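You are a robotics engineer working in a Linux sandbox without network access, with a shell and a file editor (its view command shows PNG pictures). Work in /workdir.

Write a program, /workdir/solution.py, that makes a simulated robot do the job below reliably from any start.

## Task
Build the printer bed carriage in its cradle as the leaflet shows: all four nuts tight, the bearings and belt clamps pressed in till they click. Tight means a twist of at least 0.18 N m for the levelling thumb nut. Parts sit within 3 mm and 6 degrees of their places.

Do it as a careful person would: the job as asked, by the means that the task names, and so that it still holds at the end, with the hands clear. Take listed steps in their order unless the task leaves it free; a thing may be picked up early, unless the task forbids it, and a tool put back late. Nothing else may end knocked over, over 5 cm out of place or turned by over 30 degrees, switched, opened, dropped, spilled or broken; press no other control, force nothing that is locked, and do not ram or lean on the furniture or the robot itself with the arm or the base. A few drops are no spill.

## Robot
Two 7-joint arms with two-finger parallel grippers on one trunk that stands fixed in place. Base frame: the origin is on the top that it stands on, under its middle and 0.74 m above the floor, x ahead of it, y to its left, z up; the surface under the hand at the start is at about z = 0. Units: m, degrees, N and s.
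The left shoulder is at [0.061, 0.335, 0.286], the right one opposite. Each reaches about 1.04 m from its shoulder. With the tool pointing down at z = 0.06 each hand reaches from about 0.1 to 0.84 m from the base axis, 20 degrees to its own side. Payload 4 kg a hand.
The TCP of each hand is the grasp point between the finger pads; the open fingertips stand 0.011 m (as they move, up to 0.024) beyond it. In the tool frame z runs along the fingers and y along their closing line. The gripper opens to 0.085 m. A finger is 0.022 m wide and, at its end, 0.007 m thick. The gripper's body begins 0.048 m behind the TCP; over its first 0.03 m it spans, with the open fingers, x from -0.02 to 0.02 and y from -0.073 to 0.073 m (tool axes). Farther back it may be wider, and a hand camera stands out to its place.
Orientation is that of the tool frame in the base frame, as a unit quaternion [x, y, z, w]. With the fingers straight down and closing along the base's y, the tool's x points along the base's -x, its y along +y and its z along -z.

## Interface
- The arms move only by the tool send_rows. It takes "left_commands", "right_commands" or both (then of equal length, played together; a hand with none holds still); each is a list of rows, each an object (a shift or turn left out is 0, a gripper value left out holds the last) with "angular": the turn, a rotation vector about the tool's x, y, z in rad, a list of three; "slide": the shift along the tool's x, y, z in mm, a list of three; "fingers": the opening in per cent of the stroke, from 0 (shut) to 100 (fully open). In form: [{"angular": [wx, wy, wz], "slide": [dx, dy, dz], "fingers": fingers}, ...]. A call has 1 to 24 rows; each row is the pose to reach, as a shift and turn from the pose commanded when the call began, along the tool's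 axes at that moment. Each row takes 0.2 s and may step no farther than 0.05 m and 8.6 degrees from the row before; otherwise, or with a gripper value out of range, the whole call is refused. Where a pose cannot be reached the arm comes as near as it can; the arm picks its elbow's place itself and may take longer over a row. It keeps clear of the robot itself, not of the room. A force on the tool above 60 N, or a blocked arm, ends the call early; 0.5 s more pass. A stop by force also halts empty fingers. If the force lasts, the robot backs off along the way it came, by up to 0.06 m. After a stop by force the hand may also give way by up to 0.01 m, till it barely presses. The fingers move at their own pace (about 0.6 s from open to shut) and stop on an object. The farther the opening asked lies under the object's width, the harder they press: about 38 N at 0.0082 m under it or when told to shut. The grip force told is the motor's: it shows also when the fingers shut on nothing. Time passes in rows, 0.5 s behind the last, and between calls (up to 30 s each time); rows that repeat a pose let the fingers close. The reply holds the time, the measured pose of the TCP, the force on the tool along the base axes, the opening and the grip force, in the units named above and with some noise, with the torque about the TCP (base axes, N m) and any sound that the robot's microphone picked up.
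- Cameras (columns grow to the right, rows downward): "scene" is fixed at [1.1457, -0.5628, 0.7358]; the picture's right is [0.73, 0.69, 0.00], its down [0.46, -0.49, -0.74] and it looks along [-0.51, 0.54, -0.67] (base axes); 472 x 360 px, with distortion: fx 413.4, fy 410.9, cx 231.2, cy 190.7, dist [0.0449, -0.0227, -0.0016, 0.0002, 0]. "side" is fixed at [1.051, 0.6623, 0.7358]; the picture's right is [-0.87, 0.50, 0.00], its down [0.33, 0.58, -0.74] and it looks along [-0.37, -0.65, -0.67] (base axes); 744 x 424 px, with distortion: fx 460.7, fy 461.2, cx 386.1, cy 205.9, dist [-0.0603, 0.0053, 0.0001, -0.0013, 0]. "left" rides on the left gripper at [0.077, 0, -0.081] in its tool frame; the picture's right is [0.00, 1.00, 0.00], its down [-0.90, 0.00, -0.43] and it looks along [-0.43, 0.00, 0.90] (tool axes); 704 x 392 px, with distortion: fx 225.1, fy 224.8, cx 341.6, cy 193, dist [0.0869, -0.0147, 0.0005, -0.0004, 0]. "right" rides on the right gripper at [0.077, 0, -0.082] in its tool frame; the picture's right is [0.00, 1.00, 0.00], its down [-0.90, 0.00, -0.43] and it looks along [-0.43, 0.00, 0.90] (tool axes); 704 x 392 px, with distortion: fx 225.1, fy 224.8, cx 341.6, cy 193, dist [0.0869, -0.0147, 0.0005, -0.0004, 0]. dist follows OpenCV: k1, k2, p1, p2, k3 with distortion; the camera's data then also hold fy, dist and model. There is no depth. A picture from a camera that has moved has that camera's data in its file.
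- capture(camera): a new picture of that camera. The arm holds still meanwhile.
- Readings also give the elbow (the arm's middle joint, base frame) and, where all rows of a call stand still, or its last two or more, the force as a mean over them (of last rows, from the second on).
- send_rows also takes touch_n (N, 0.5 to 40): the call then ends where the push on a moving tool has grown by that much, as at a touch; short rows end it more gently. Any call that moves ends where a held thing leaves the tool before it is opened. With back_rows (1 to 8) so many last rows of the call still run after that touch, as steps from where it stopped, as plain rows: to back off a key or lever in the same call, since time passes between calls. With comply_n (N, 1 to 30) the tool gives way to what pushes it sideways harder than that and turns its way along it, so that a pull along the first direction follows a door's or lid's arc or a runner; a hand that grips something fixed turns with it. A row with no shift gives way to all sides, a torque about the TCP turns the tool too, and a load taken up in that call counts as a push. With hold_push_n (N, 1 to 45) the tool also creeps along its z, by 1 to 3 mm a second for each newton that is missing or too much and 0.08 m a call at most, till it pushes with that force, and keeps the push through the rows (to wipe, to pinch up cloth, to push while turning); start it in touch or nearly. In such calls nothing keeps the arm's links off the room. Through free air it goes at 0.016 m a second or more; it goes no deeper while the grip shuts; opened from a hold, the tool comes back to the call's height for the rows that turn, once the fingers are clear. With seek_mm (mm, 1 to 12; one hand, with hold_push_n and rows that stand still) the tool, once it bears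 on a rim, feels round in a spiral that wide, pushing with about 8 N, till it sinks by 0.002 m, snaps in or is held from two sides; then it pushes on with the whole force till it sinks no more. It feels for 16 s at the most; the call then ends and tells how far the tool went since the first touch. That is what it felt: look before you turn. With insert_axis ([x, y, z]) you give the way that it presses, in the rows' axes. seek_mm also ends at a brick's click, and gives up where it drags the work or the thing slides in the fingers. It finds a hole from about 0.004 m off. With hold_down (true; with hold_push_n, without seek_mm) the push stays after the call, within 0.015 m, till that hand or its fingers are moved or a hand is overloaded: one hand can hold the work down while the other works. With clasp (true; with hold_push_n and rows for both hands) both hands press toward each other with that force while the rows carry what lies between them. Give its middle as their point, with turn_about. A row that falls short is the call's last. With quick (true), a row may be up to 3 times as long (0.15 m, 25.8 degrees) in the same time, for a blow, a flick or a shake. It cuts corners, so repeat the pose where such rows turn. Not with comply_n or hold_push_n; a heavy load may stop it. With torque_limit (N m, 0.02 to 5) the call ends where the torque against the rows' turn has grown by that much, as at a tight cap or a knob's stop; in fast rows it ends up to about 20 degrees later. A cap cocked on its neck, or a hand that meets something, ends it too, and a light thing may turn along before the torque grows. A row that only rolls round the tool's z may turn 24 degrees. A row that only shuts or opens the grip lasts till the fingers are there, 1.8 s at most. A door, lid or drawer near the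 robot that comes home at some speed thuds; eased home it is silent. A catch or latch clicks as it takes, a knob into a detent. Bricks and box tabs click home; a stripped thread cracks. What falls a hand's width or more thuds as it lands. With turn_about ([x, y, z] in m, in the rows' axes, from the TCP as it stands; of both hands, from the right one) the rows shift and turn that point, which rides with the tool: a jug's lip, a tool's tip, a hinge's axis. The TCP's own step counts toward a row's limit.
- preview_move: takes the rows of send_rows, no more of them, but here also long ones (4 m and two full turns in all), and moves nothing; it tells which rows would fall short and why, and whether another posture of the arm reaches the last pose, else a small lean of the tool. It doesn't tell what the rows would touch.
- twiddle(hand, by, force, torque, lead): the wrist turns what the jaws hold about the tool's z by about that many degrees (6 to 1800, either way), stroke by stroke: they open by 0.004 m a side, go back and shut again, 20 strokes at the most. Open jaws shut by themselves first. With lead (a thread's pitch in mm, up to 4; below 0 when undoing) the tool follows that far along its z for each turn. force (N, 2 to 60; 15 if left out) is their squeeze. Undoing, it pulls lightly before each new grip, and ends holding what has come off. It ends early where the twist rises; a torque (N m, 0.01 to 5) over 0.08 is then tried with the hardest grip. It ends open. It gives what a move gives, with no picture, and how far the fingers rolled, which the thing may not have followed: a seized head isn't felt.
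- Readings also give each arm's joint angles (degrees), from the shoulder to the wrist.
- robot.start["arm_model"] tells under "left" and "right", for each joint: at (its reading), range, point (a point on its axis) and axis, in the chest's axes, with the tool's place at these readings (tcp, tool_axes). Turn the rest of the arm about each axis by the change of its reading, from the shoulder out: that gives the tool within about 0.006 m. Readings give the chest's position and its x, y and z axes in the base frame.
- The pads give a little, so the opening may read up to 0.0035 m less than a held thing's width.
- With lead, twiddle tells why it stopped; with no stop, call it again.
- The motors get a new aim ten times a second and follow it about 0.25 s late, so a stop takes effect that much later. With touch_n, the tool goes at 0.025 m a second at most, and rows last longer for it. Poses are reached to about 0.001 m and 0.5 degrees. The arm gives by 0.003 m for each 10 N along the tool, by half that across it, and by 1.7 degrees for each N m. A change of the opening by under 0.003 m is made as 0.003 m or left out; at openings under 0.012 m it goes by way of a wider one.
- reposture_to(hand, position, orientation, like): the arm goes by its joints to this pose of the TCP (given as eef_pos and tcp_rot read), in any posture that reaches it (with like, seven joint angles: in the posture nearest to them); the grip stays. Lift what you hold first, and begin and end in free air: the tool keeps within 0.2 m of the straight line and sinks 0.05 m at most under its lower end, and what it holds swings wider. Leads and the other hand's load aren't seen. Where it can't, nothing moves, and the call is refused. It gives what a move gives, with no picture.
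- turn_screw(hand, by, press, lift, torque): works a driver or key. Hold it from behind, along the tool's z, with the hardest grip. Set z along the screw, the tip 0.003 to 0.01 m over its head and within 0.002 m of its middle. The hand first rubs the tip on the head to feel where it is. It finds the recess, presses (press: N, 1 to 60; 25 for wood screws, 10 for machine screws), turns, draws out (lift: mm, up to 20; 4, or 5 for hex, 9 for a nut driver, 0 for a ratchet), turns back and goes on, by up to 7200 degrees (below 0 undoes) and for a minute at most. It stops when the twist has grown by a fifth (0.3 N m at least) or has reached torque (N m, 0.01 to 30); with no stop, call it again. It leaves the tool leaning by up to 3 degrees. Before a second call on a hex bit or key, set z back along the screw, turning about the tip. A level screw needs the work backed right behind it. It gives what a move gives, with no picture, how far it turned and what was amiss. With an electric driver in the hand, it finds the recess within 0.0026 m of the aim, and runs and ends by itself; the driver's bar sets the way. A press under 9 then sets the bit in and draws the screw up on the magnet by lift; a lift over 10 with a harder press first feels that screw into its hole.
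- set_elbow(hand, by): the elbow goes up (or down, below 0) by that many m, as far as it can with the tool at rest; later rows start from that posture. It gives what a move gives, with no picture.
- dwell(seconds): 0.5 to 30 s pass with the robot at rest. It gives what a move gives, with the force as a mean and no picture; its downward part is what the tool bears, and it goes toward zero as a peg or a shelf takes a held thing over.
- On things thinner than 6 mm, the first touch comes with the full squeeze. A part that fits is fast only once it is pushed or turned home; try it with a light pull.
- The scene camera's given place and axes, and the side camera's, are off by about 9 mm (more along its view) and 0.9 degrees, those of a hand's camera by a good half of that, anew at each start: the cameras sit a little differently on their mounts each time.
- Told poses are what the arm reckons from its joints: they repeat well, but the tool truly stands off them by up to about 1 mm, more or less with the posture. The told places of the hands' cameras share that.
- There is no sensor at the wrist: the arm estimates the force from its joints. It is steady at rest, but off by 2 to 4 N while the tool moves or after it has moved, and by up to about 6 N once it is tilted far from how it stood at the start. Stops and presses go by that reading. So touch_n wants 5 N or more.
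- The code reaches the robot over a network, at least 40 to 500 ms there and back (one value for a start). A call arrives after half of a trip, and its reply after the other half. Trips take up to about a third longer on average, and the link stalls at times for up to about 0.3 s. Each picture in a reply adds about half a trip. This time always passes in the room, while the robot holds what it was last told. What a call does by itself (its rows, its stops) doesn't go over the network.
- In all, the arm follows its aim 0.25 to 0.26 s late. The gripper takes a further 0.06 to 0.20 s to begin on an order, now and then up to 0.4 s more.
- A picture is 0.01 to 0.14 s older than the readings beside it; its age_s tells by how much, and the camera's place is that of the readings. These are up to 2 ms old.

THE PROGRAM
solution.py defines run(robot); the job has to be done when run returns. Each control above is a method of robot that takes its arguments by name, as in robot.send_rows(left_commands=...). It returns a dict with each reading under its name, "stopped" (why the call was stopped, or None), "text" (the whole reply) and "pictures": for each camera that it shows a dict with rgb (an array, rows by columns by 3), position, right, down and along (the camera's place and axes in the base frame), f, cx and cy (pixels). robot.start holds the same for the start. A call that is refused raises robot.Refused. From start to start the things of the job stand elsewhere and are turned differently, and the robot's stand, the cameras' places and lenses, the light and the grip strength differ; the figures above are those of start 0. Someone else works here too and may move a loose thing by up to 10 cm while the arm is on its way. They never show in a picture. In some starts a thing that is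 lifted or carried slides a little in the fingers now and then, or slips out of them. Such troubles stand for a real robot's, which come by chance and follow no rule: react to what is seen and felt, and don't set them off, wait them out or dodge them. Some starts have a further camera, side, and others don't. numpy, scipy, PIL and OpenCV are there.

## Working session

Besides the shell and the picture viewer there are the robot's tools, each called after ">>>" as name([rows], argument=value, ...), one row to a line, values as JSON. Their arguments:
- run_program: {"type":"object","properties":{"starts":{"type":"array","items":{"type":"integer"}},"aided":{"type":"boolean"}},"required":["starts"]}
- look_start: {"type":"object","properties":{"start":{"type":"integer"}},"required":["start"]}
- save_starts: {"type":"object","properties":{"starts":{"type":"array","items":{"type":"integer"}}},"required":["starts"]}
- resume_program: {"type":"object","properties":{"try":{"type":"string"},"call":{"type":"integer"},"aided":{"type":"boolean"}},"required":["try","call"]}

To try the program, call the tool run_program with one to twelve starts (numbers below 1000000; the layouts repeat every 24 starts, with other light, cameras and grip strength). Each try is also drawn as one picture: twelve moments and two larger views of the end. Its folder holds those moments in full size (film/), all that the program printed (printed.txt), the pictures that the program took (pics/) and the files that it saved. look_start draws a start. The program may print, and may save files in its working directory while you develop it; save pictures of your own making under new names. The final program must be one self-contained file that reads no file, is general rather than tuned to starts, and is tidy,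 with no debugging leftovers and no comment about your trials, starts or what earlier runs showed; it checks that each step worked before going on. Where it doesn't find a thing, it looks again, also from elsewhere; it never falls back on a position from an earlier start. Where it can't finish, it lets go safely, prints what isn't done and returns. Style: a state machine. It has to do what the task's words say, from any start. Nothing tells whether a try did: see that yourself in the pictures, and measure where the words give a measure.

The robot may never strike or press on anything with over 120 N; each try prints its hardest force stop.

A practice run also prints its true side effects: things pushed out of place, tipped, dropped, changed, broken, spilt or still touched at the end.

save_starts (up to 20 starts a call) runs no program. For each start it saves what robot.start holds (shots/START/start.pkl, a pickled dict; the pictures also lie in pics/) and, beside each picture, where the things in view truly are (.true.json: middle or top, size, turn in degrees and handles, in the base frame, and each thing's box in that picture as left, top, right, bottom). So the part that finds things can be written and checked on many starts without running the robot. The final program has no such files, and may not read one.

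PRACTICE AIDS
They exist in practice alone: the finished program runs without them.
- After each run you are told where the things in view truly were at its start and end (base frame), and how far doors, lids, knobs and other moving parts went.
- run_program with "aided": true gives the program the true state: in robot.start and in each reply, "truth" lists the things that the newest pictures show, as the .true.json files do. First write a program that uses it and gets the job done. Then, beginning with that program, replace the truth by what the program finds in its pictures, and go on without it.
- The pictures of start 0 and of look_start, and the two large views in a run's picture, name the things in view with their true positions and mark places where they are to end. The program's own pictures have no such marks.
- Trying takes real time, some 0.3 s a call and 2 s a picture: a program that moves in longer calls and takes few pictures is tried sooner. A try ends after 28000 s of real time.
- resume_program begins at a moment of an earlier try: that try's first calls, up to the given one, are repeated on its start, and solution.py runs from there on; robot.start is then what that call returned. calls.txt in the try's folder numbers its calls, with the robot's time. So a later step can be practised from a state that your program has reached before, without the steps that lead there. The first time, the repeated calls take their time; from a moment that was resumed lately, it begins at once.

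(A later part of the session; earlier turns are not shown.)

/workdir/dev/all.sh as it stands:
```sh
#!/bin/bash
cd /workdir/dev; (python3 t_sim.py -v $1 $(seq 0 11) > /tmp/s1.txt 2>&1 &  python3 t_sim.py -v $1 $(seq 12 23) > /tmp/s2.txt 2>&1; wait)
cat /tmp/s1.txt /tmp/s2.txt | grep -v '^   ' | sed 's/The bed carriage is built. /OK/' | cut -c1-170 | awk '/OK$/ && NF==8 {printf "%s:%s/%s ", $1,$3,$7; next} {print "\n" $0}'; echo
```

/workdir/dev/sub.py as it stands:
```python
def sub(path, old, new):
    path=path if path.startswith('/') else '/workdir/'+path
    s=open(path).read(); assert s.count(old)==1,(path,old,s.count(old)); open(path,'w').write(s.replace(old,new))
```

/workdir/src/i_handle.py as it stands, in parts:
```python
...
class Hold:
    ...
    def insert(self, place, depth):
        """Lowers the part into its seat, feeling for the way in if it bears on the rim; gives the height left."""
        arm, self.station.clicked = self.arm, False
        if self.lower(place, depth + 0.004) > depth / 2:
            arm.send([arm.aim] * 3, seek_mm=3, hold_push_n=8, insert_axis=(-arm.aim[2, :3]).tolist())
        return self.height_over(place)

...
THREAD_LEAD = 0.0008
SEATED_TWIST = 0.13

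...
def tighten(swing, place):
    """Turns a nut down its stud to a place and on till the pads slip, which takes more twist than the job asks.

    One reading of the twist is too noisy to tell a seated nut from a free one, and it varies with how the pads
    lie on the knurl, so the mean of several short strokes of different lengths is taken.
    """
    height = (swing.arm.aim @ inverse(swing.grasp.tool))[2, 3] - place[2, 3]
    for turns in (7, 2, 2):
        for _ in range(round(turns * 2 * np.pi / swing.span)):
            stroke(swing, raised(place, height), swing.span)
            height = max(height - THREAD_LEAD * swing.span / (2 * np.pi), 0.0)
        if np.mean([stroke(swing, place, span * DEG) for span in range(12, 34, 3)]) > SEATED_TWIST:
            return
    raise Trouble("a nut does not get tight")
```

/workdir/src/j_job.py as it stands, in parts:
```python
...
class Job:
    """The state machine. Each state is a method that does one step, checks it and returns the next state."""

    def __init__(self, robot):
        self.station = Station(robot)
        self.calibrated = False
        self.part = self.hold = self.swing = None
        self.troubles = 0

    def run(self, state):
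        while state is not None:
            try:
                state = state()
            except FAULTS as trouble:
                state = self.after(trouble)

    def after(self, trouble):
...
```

```bash
cd /workdir && cat src/a_geometry.py | sed -n 1,125p; cat src/c_view.py; cat src/ee_find.py
```

```text
"""Builds the printer bed carriage in its cradle.

Order of work, as on the leaflet: bed, springs, carriage plate, thumb nuts, bearings, belt clamps.
Lengths are in metres and angles in radians; part drawings are given in millimetres.
A pose is a 4 x 4 matrix in the base frame unless said otherwise.
"""
from collections import Counter, namedtuple
from contextlib import suppress
from dataclasses import dataclass, replace
from functools import partial
from itertools import product

import cv2
import numpy as np
from scipy.optimize import least_squares
from scipy.sparse.csgraph import dijkstra
from scipy.spatial.transform import Rotation

MM = 0.001
DEG = np.pi / 180
X, Y, Z = np.eye(3)


class Trouble(Exception):
    """A step did not go as planned."""


# ---------------------------------------------------------------- geometry

def pose(position=(0, 0, 0), turn=(0, 0, 0)):
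    matrix = np.eye(4)
    matrix[:3, :3] = Rotation.from_rotvec(turn).as_matrix()
    matrix[:3, 3] = position
    return matrix


def shift(x=0.0, y=0.0, z=0.0):
    return pose((x, y, z))


def spin(axis, angle):
    return pose(turn=axis * angle)


def inverse(matrix):
    return np.linalg.inv(matrix)


def carry(matrix, points):
    return np.asarray(points) @ matrix[:3, :3].T + matrix[:3, 3]


def placed(matrix, solids):
    return [carry(matrix, solid) for solid in solids]


def turn_of(matrix):
    return Rotation.from_matrix(matrix[:3, :3]).as_rotvec()


def yaw_of(matrix):
    return np.arctan2(matrix[1, 0], matrix[0, 0])


def tilt_of(matrix):
    return np.arccos(np.clip(matrix[2, 2], -1, 1))


def norm(vectors):
    return np.linalg.norm(vectors, axis=-1)


def apart(first, second):
    """Level distance between two poses."""
    return norm(first[:2, 3] - second[:2, 3])


def between(first, second, share):
    blend = first @ pose(turn=share * turn_of(inverse(first) @ second))
    blend[:3, 3] = first[:3, 3] + share * (second[:3, 3] - first[:3, 3])
    return blend


def raised(matrix, height):
    return shift(z=height) @ matrix


def pointing(heading, lean):
    """The tool pointing down, its camera toward the heading and its fingers leaning that way."""
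    return spin(Z, heading) @ spin(Y, -lean) @ spin(X, np.pi)


def block(x0, x1, y0, y1, z0, z1):
    """Corners of a box drawn in millimetres."""
    return np.array(list(product((x0, x1), (y0, y1), (z0, z1)))) * MM


def rod(x, y, z0, z1, radius, sides=24):
    """Corners of an upright cylinder drawn in millimetres."""
    angles = np.arange(sides) * 2 * np.pi / sides
    return np.array([(x + radius * np.cos(a), y + radius * np.sin(a), z) for z in (z0, z1) for a in angles]) * MM


def covers(place, solids, point, margin=0.0):
    """Whether a point lies over or under the outline box of some solids."""
    corners, local = np.vstack(solids)[:, :2], carry(inverse(place), point)[:2]
    return bool((local >= corners.min(0) - margin).all() and (local <= corners.max(0) + margin).all())


def balls_of(solids):
    """Points all over the outline boxes of some solids, as balls of no size."""
    points = [np.array(list(product(*(np.linspace(low, high, int((high - low) / 0.014) + 2)
                                      for low, high in zip(solid.min(0), solid.max(0)))))) for solid in solids]
    return np.pad(np.vstack(points), ((0, 0), (0, 1)))


def moved_balls(matrix, balls):
    return np.column_stack([carry(matrix, balls[:, :3]), balls[:, 3]])


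def lowest(balls):
    return (balls[:, 2] - balls[:, 3]).min()


class Obstacles:
# ---------------------------------------------------------------- pictures

class View:
    """A picture with its camera's pose; `screens` are solids in front of it, such as the fingers."""

    def __init__(self, picture, gains=np.ones(3)):
        self.rgb = picture["rgb"]
        self.balance(gains)
        axes = np.column_stack([picture["right"], picture["down"], picture["along"]])
        self.pose = pose(picture["position"], Rotation.from_matrix(axes).as_rotvec())
        self.focal = np.array([picture["f"], picture.get("fy", picture["f"])], float)
        self.centre = np.array([picture["cx"], picture["cy"]], float)
        self.distortion = np.array(picture.get("dist", np.zeros(5)), float)
        self.size = np.array(self.rgb.shape[1::-1])
        self.tool = None
        self.screens = []

    @property
    def eye(self):
        return self.pose[:3, 3]

    def mount(self, mount):
        """Sets where the camera sits on the tool."""
        self.pose = self.tool @ mount

    def balance(self, gains):
        self.rgb = (self.rgb * gains).astype(np.float32)
        self.maps = {}

    def map(self, colour):
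        """How much each pixel has a colour; the last two maps are kept."""
        if colour not in self.maps:
            self.maps = dict([*list(self.maps.items())[-1:], (colour, colour(self.rgb).astype(np.float32))])
        return self.maps[colour]

    def flatten(self, points):
        """Where the points would show without the lens's distortion, per unit of focal length."""
        local = (np.asarray(points) - self.eye) @ self.pose[:3, :3]
        return local[..., :2] / np.maximum(local[..., 2:], 0.002)

    def project(self, points):
        flat = self.flatten(points)
        x, y = flat[..., 0], flat[..., 1]
        k1, k2, p1, p2, k3 = self.distortion
        square = np.minimum(x * x + y * y, 3.0)
        radial = 1 + square * (k1 + square * (k2 + square * k3))
        bent = np.stack([x * radial + 2 * p1 * x * y + p2 * (square + 2 * np.minimum(x * x, 3.0)),
                         y * radial + 2 * p2 * x * y + p1 * (square + 2 * np.minimum(y * y, 3.0))], -1)
        return bent * self.focal + self.centre

    def meet(self, pixel, height):
        """Where the sight line through a pixel comes down to a height."""
        lens = np.array([(self.focal[0], 0, self.centre[0]), (0, self.focal[1], self.centre[1]), (0, 0, 1)])
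        sight = self.pose[:3, :3] @ np.append(cv2.undistortPoints(np.array([[pixel]], float), lens, self.distortion), 1)
        return self.eye + sight * (height - self.eye[2]) / min(sight[2], -0.001)

    def inside(self, pixels, margin=0):
        return ((pixels >= margin) & (pixels <= self.size - 1 - margin)).all(-1)

    def shows(self, point, mask):
        pixel = self.project(point)
        return bool(self.inside(pixel) and mask[int(pixel[1]), int(pixel[0])])

    def paint(self, solids):
        """A mask of the pixels that these convex solids cover."""
        mask = np.zeros(self.rgb.shape[:2], np.uint8)
        for solid in solids:
            ring = solid[cv2.convexHull(self.flatten(solid).astype(np.float32), returnPoints=False)[:, 0]]
            shares = np.linspace(0, 1, 4, endpoint=False)[:, None]
            ring = (ring[:, None] + shares * (np.roll(ring, -1, 0) - ring)[:, None]).reshape(-1, 3)
            corners = np.clip(self.project(ring), -3000, 3000)
            cv2.fillPoly(mask, [np.round(corners * 16).astype(np.int32)], 1, shift=4)
        return mask > 0

    def clear(self, screens=()):
        """A mask of the pixels that no screen hides."""
        return ~widen(self.paint([*self.screens, *screens]), 2)


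class Chart:
    """A level grid over the bench, on which pictures are laid out as if seen from straight above."""

    def __init__(self, middle, half_size, cell, height):
        self.cell, self.height = cell, height
        self.origin = np.asarray(middle[:2]) - half_size
        xs, ys = (np.arange(int(2 * half / cell) + 1) * cell for half in np.broadcast_to(half_size, 2))
        self.points = np.stack(np.broadcast_arrays(self.origin[0] + xs[:, None], self.origin[1] + ys, height), -1)

    def overlay(self, views, colour, screens=()):
        """How much each cell has a colour, as a mean over the views that show it; steep and near views count most."""
        total, weights = 0.0, 1e-6
        for view in views:
            pixels = view.project(self.points).astype(np.float32)
            shown = cv2.remap(view.clear(screens).astype(np.float32), pixels, None, cv2.INTER_NEAREST)
            weight = shown * (view.eye[2] / norm(self.points - view.eye) ** 2) ** 2
            total = total + weight * cv2.remap(view.map(colour), pixels, None, cv2.INTER_LINEAR)
            weights = weights + weight
        return (total / weights).astype(np.float32)


def widen(mask, pixels):
    return cv2.dilate(mask.astype(np.uint8), np.ones((2 * pixels + 1, 2 * pixels + 1), np.uint8)) > 0


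def soft(value, low, high):
    """0 at `low` and beyond, rising to 1 at `high` and beyond."""
    return np.clip((value - low) / (high - low), 0, 1)


# ---------------------------------------------------------------- finding things

# How far a pose may be off, in millimetres and degrees along and about level axes.
ON_THE_BENCH = np.array([4, 4, 0.01, 0.01, 0.01, 8])
ASKEW = np.array([6, 6, 8, 5, 5, 8])
LEANING = np.array([4, 4, 4, 12, 12, 12])
Find = namedtuple("Find", "score pose")


@dataclass(eq=False)
class Part:
    """A part is `fitted` once it is in its seat, and `fast` once nothing is left to do on it."""
    kind: Kind
    pose: np.ndarray
    fitted: bool = False
    fast: bool = False

    @property
    def middle(self):
        return carry(self.pose, middle_of(self.kind.bulk))

    @property
    def solids(self):
        return placed(self.pose, self.kind.bulk)

    @property
    def bottom(self):
        return np.vstack(self.solids)[:, 2].min()

    @property
    def looks(self):
        """The kind to look for: on the grey plate, a bearing stands out only by its brightness."""
        return BRIGHT_BEARING if self.kind is BEARING and self.bottom > MAT_TOP + STACK else self.kind

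    @property
    def level(self):
        return any(self.pose[2, :3] @ rest[2, :3] > np.cos(4 * DEG) for rest in self.kind.rests)


def middle_of(solids):
    corners = np.vstack(solids)
    return (corners.min(0) + corners.max(0)) / 2


def surround(solids, margin):
    """A flat box round some solids, with a margin in millimetres."""
    x, y, _ = np.abs(np.vstack(solids)).max(0) / MM + margin
    return block(-x, x, -y, y, 0, 0)


def colour_gains(views, cradle):
    """The gains that take a camera's colour cast out of its pictures."""
    casts = []
    for solids, neutral in SWATCHES:
        seen = np.median(np.vstack([view.rgb[view.paint(placed(cradle, solids)) & view.clear()] for view in views]), 0)
        casts.append(np.log(seen / seen[1] / neutral))
    return np.exp(-np.mean(casts, 0))


def find_cradle(views, near=None):
    if near is None:
        chart, yaws = Chart((0.3, 0.0), np.array([0.8, 1.2]), 0.005, MAT_TOP), np.arange(0, 180, 6) * DEG
    else:
        chart, yaws = Chart(near[:2, 3], 0.2, 0.002, MAT_TOP), yaw_of(near) + np.arange(-12, 13) * DEG
    place, score = match(chart, chart.overlay(views, green), MAT[0].solids, [BOARD], yaws)
    if score < 0.45:
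        raise Trouble("the cradle is not in sight")
    return place


def find_leaflet(views, bench):
    chart = Chart(carry(bench, (-0.3, 0, 0)), np.array([0.16, 0.6]), 0.002, 0.0)
    place, score = match(chart, chart.overlay(views, pale), [block(-14, 0, -210, 210, 0, 0)],
                         [block(0, 14, -210, 210, 0, 0), block(-14, 14, -300, 300, 0, 0)],
                         yaw_of(bench) + np.arange(-20, 21) * DEG)
    return place if score > 0.5 else None


def best_views(views, point, count):
    """The nearest views that have a point well inside the picture."""
    showing = [view for view in views if view.inside(view.project(point), 12)]
    return sorted(showing, key=lambda view: norm(view.eye - point))[:count]


def find_flat(kind, views, bench, screens):
    """The pose of a large flat part, or None. It lies on the bench, unless it fits clearly better higher up."""
    layer = kind.layers[0]
    best, least = None, 0.4
    for height, spread in ((0, ON_THE_BENCH), (0.006, ASKEW), (0.02, ASKEW), (0.034, ASKEW)):
        chart = Chart(carry(bench, middle_of([WORKPLACE])), np.ptp(WORKPLACE, axis=0)[:2] / 2 + 0.04, 0.003,
                      height + 0.004)
        guess, score = match(chart, chart.overlay(views, layer.colour, screens), layer.solids,
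                             [surround(layer.solids, 12)], np.arange(0, 180, 3) * DEG)
        if score > 0.35:
            guess = raised(guess, height)
            found = fit(best_views(views, guess[:3, 3], 3), kind.layers, guess, guess, spread, (8, 6, 4, 2, 2), screens)
            rise = max((carry(found.pose, solid) - solid)[:, 2].max() for solid in layer.solids)
            if found.support > least and (height == 0 or rise > 0.005):
                best, least = found.pose, found.support + (0.08 if height == 0 else 0)
    return best


def spots(kind, view, clear, floor):
    """The pixels in the middle of the spots that have the colour and the size of a small part."""
    layer = kind.layers[0]
    _, _, stats, pixels = cv2.connectedComponentsWithStats(((view.map(layer.colour) > 0.5) & clear).astype(np.uint8))
    for area, pixel in zip(stats[1:, cv2.CC_STAT_AREA], pixels[1:]):
        point = view.meet(pixel, 0.01)
        if area > 20 and floor(point) is not None:
            if 0.3 < area / max(view.paint(placed(shift(*point[:2]) @ kind.rests[0], layer.solids)).sum(), 1) < 2.8:
                yield point, pixel


def best_first(finds):
    return sorted(finds, key=lambda find: -find.score)


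def centre_of(kind):
    """The middle of what shows of a small part."""
    return np.vstack(kind.layers[0].solids).mean(0)


def best_fit(kind, views, guesses, spread, screens):
    """Fits the likeliest of some guesses at the pose of a small part, and gives the best."""
    layer, clear = kind.layers[0], {view: view.clear(screens) for view in views}
    guesses = best_first(Find(resemblance(views[:2], layer, guess, clear), guess) for guess in guesses)
    if guesses[0].score < 0.3:
        return guesses[0]
    fits = [fit(views, kind.layers, guess, pose(carry(guess, centre_of(kind))), spread, (4, 3, 2), screens).pose
            for _, guess in guesses[:6]]
    return best_first(Find(resemblance(views, layer, place, clear), place) for place in fits)[0]


def find_small(kind, views, screens, floor):
    """The small parts of a kind that lie level, the likeliest first.

    `floor` tells the height of what lies at a point, or None where no part is looked for.
    """
    middle = centre_of(kind)
    clear = {view: view.clear(screens) for view in views}
    sightings = [(view, point, pixel) for view in views for point, pixel in spots(kind, view, clear[view], floor)]
    found = []
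    for view, point, pixel in sorted(sightings, key=lambda sighting: norm(sighting[0].eye - sighting[1])):
        if any(score > 0.75 and norm((carry(place, middle) - point)[:2]) < 0.016 for score, place in found):
            continue
        near = [view, *best_views([other for other in views if other is not view and other.shows(point, clear[other])],
                                  point, 2)]
        guesses = []
        for rest, turn in product(kind.rests, ANY_TURN):
            turned = shift(z=floor(point)) @ turn @ rest
            centre = carry(turned, middle)
            guesses.append(pose(view.meet(pixel, centre[2]) - centre) @ turned)
        found.append(best_fit(kind, near, guesses, ON_THE_BENCH, screens))
    distinct = []
    for find in best_first(found):
        if find.score > 0.45 and all(norm(carry(find.pose - other.pose, middle)) > 0.014 for other in distinct):
            distinct.append(find)
    return distinct


def find_upon(kind, views, screens, base):
    """The likeliest place of a small part that has fallen onto the bed or the plate."""
    sheet = base.kind.bulk[0]
    lying = Part(kind, shift(z=carry(base.pose, sheet)[:, 2].max()) @ kind.rests[0])
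    layer = lying.looks.layers[0]
    shape = placed(lying.pose, layer.solids)
    chart = Chart(base.middle, 0.13, 0.0015, np.vstack(shape)[:, 2].mean())
    over_sheet = (np.abs(carry(inverse(base.pose), chart.points)) < sheet.max(0))[..., :2].all(-1)
    place, score = match(chart, chart.overlay(views, layer.colour, screens(kind, lying.bottom)), shape,
                         [surround(shape, 5)], np.arange(0, 180, 10) * DEG, over_sheet)
    return Find(score, place @ lying.pose)


def find_leaning(kind, views, screens, floor, point):
    """A small part near a point that may lie any way and at any height, going by close views from several sides."""
    lines = []
    for view in views:
        pixels = [pixel for _, pixel in spots(kind, view, view.clear(screens), floor)] or [view.project(point)]
        pixel = pixels[norm(pixels - view.project(point)).argmin()]
        lines.append(view.meet(pixel, np.arange(0, 0.07, MM)[:, None]))
    crossing = np.mean(lines, 0)[np.var(lines, 0).sum(1).argmin()]
    turns = [turn @ spin(Y, pitch * DEG) @ rest for rest in kind.rests for turn in ANY_TURN[::2]
             for pitch in (-40, -20, 0, 20, 40)]
    return best_fit(kind, views, [pose(crossing - carry(turn, centre_of(kind))) @ turn for turn in turns],
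                    LEANING, screens)
```

```bash
cd /workdir
cat > /tmp/e.py <<'E'
import sys; sys.path.insert(0,'/workdir/dev')
from sub import sub
sub('src/i_handle.py','SEATED_TWIST = 0.13','TIGHT_TWIST = 0.18')
sub('src/i_handle.py','''for span in range(12, 34, 3)]) > SEATED_TWIST:''','''for span in range(12, 34, 3)]) >= TIGHT_TWIST:''')
sub('src/i_handle.py','''    """Turns a nut down its stud to a place and on till the pads slip, which takes more twist than the job asks.

    One reading of the twist is too noisy to tell a seated nut from a free one, and it varies with how the pads
    lie on the knurl, so the mean of several short strokes of different lengths is taken.
    """''','''    """Turns a nut down its stud to a place and on till the pads slip, and checks the twist that this takes.

    One reading of the twist is too noisy to tell a tight nut from a free one, and it varies with how the pads
    lie on the knurl, so the mean of several short strokes of different lengths is taken.
    """''')
sub('src/j_job.py','''    """The state machine. Each state is a method that does one step, checks it and returns the next state."""
''','''    """The state machine. Each state is a method that does one step, checks it and returns the next state.

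    locate -> calibrate -> choose
    choose -> inspect_part | fit_part | press_in | tighten_nut | look_again | finish
    inspect_part -> set_aside | fit_part | fit_nut, and fit_nut -> tighten_nut; all of these lead back to choose
    on a trouble -> recover -> check_studs -> survey -> choose, or locate_again -> calibrate, or at last finish
    """
''')
E
python3 /tmp/e.py && dev/all.sh && python3 dev/build.py && python3 dev/lint.py; cat dev/lint.py | head -30; grep -n -i -E "truth|pickle|open\(|start [0-9]|trial|debug|TODO" solution.py; awk 'length>120' solution.py | wc -l; grep -n "print(" solution.py
```

```text
0:21/18 1:22/21 2:23/24 3:23/24 4:21/19 5:22/20 6:23/22 7:26/18 8:21/21 9:23/23 10:22/21 11:22/21 12:23/20 13:22/20 14:21/20 15:22/22 16:23/21 17:20/20 18:21/21 19:22/20 20:22/21 21:23/22 22:22/22 23:23/22 
1996 lines
unused ['_']
long plan_move 45
blank3 []
import ast,re,collections
src=open('/workdir/solution.py').read(); tree=ast.parse(src)
uses=collections.Counter()
for n in ast.walk(tree):
    if isinstance(n,ast.Name) and isinstance(n.ctx,ast.Load): uses[n.id]+=1
    if isinstance(n,ast.Attribute) and isinstance(n.ctx,ast.Load): uses[n.attr]+=1
defs=set()
for n in ast.walk(tree):
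    if isinstance(n,(ast.FunctionDef,ast.ClassDef)): defs.add(n.name)
    if isinstance(n,ast.Name) and isinstance(n.ctx,ast.Store): defs.add(n.id)
    if isinstance(n,ast.Attribute) and isinstance(n.ctx,ast.Store): defs.add(n.attr)
    if isinstance(n,ast.arg): defs.add(n.arg)
    if isinstance(n,ast.alias): defs.add((n.asname or n.name).split('.')[0])
for m in re.finditer(r'namedtuple\("\w+", "([^"]+)"',src): defs|=set(m.group(1).split())
print('unused',sorted(d for d in defs if not uses[d] and not d.startswith('__')))
for f in ast.walk(tree):
    if isinstance(f,ast.FunctionDef):
        loads={n.id for n in ast.walk(f) if isinstance(n,ast.Name) and isinstance(n.ctx,ast.Load)}
        for n in ast.walk(f):
            name=n.id if isinstance(n,ast.Name) and isinstance(n.ctx,ast.Store) else n.arg if isinstance(n,ast.arg) else None
            if name and name not in loads and name not in('_','self'): print('local unused',f.name,name)
        if f.end_lineno-f.lineno>32: print('long',f.name,f.end_lineno-f.lineno)
for i,l in enumerate(src.split('\n')):
    if len(l)>120 or l!=l.rstrip(): print('line',i+1,len(l))
print('blank3',[src[:m.start()].count('\n') for m in re.finditer(r'\n\n\n\n',src)])
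0
1753:        print(f"Trouble: {trouble}.")
1985:                print(f"Trouble: {trouble}.")
1989:                print(f"Not done: {kind.name}, {done} of {kind.count} fitted.")
1991:            print("The bed carriage is built.")
```

```bash
cd /workdir && wc -l solution.py && grep -n "truth\|pickle\|open(" solution.py; sed -n 1,80p solution.py; ls runs | tail -5
```

```text
1996 solution.py
"""Builds the printer bed carriage in its cradle.

Order of work, as on the leaflet: bed, springs, carriage plate, thumb nuts, bearings, belt clamps.
Lengths are in metres and angles in radians; part drawings are given in millimetres.
A pose is a 4 x 4 matrix in the base frame unless said otherwise.
"""
from collections import Counter, namedtuple
from contextlib import suppress
from dataclasses import dataclass, replace
from functools import partial
from itertools import product

import cv2
import numpy as np
from scipy.optimize import least_squares
from scipy.sparse.csgraph import dijkstra
from scipy.spatial.transform import Rotation

MM = 0.001
DEG = np.pi / 180
X, Y, Z = np.eye(3)


class Trouble(Exception):
    """A step did not go as planned."""


# ---------------------------------------------------------------- geometry

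def pose(position=(0, 0, 0), turn=(0, 0, 0)):
    matrix = np.eye(4)
    matrix[:3, :3] = Rotation.from_rotvec(turn).as_matrix()
    matrix[:3, 3] = position
    return matrix


def shift(x=0.0, y=0.0, z=0.0):
    return pose((x, y, z))


def spin(axis, angle):
    return pose(turn=axis * angle)


def inverse(matrix):
    return np.linalg.inv(matrix)


def carry(matrix, points):
    return np.asarray(points) @ matrix[:3, :3].T + matrix[:3, 3]


def placed(matrix, solids):
    return [carry(matrix, solid) for solid in solids]


def turn_of(matrix):
    return Rotation.from_matrix(matrix[:3, :3]).as_rotvec()


def yaw_of(matrix):
    return np.arctan2(matrix[1, 0], matrix[0, 0])


def tilt_of(matrix):
    return np.arccos(np.clip(matrix[2, 2], -1, 1))


def norm(vectors):
    return np.linalg.norm(vectors, axis=-1)


def apart(first, second):
    """Level distance between two poses."""
    return norm(first[:2, 3] - second[:2, 3])


def between(first, second, share):
    blend = first @ pose(turn=share * turn_of(inverse(first) @ second))
    blend[:3, 3] = first[:3, 3] + share * (second[:3, 3] - first[:3, 3])
035_start184
035_start185
035_start186
035_start191
035_start200
```

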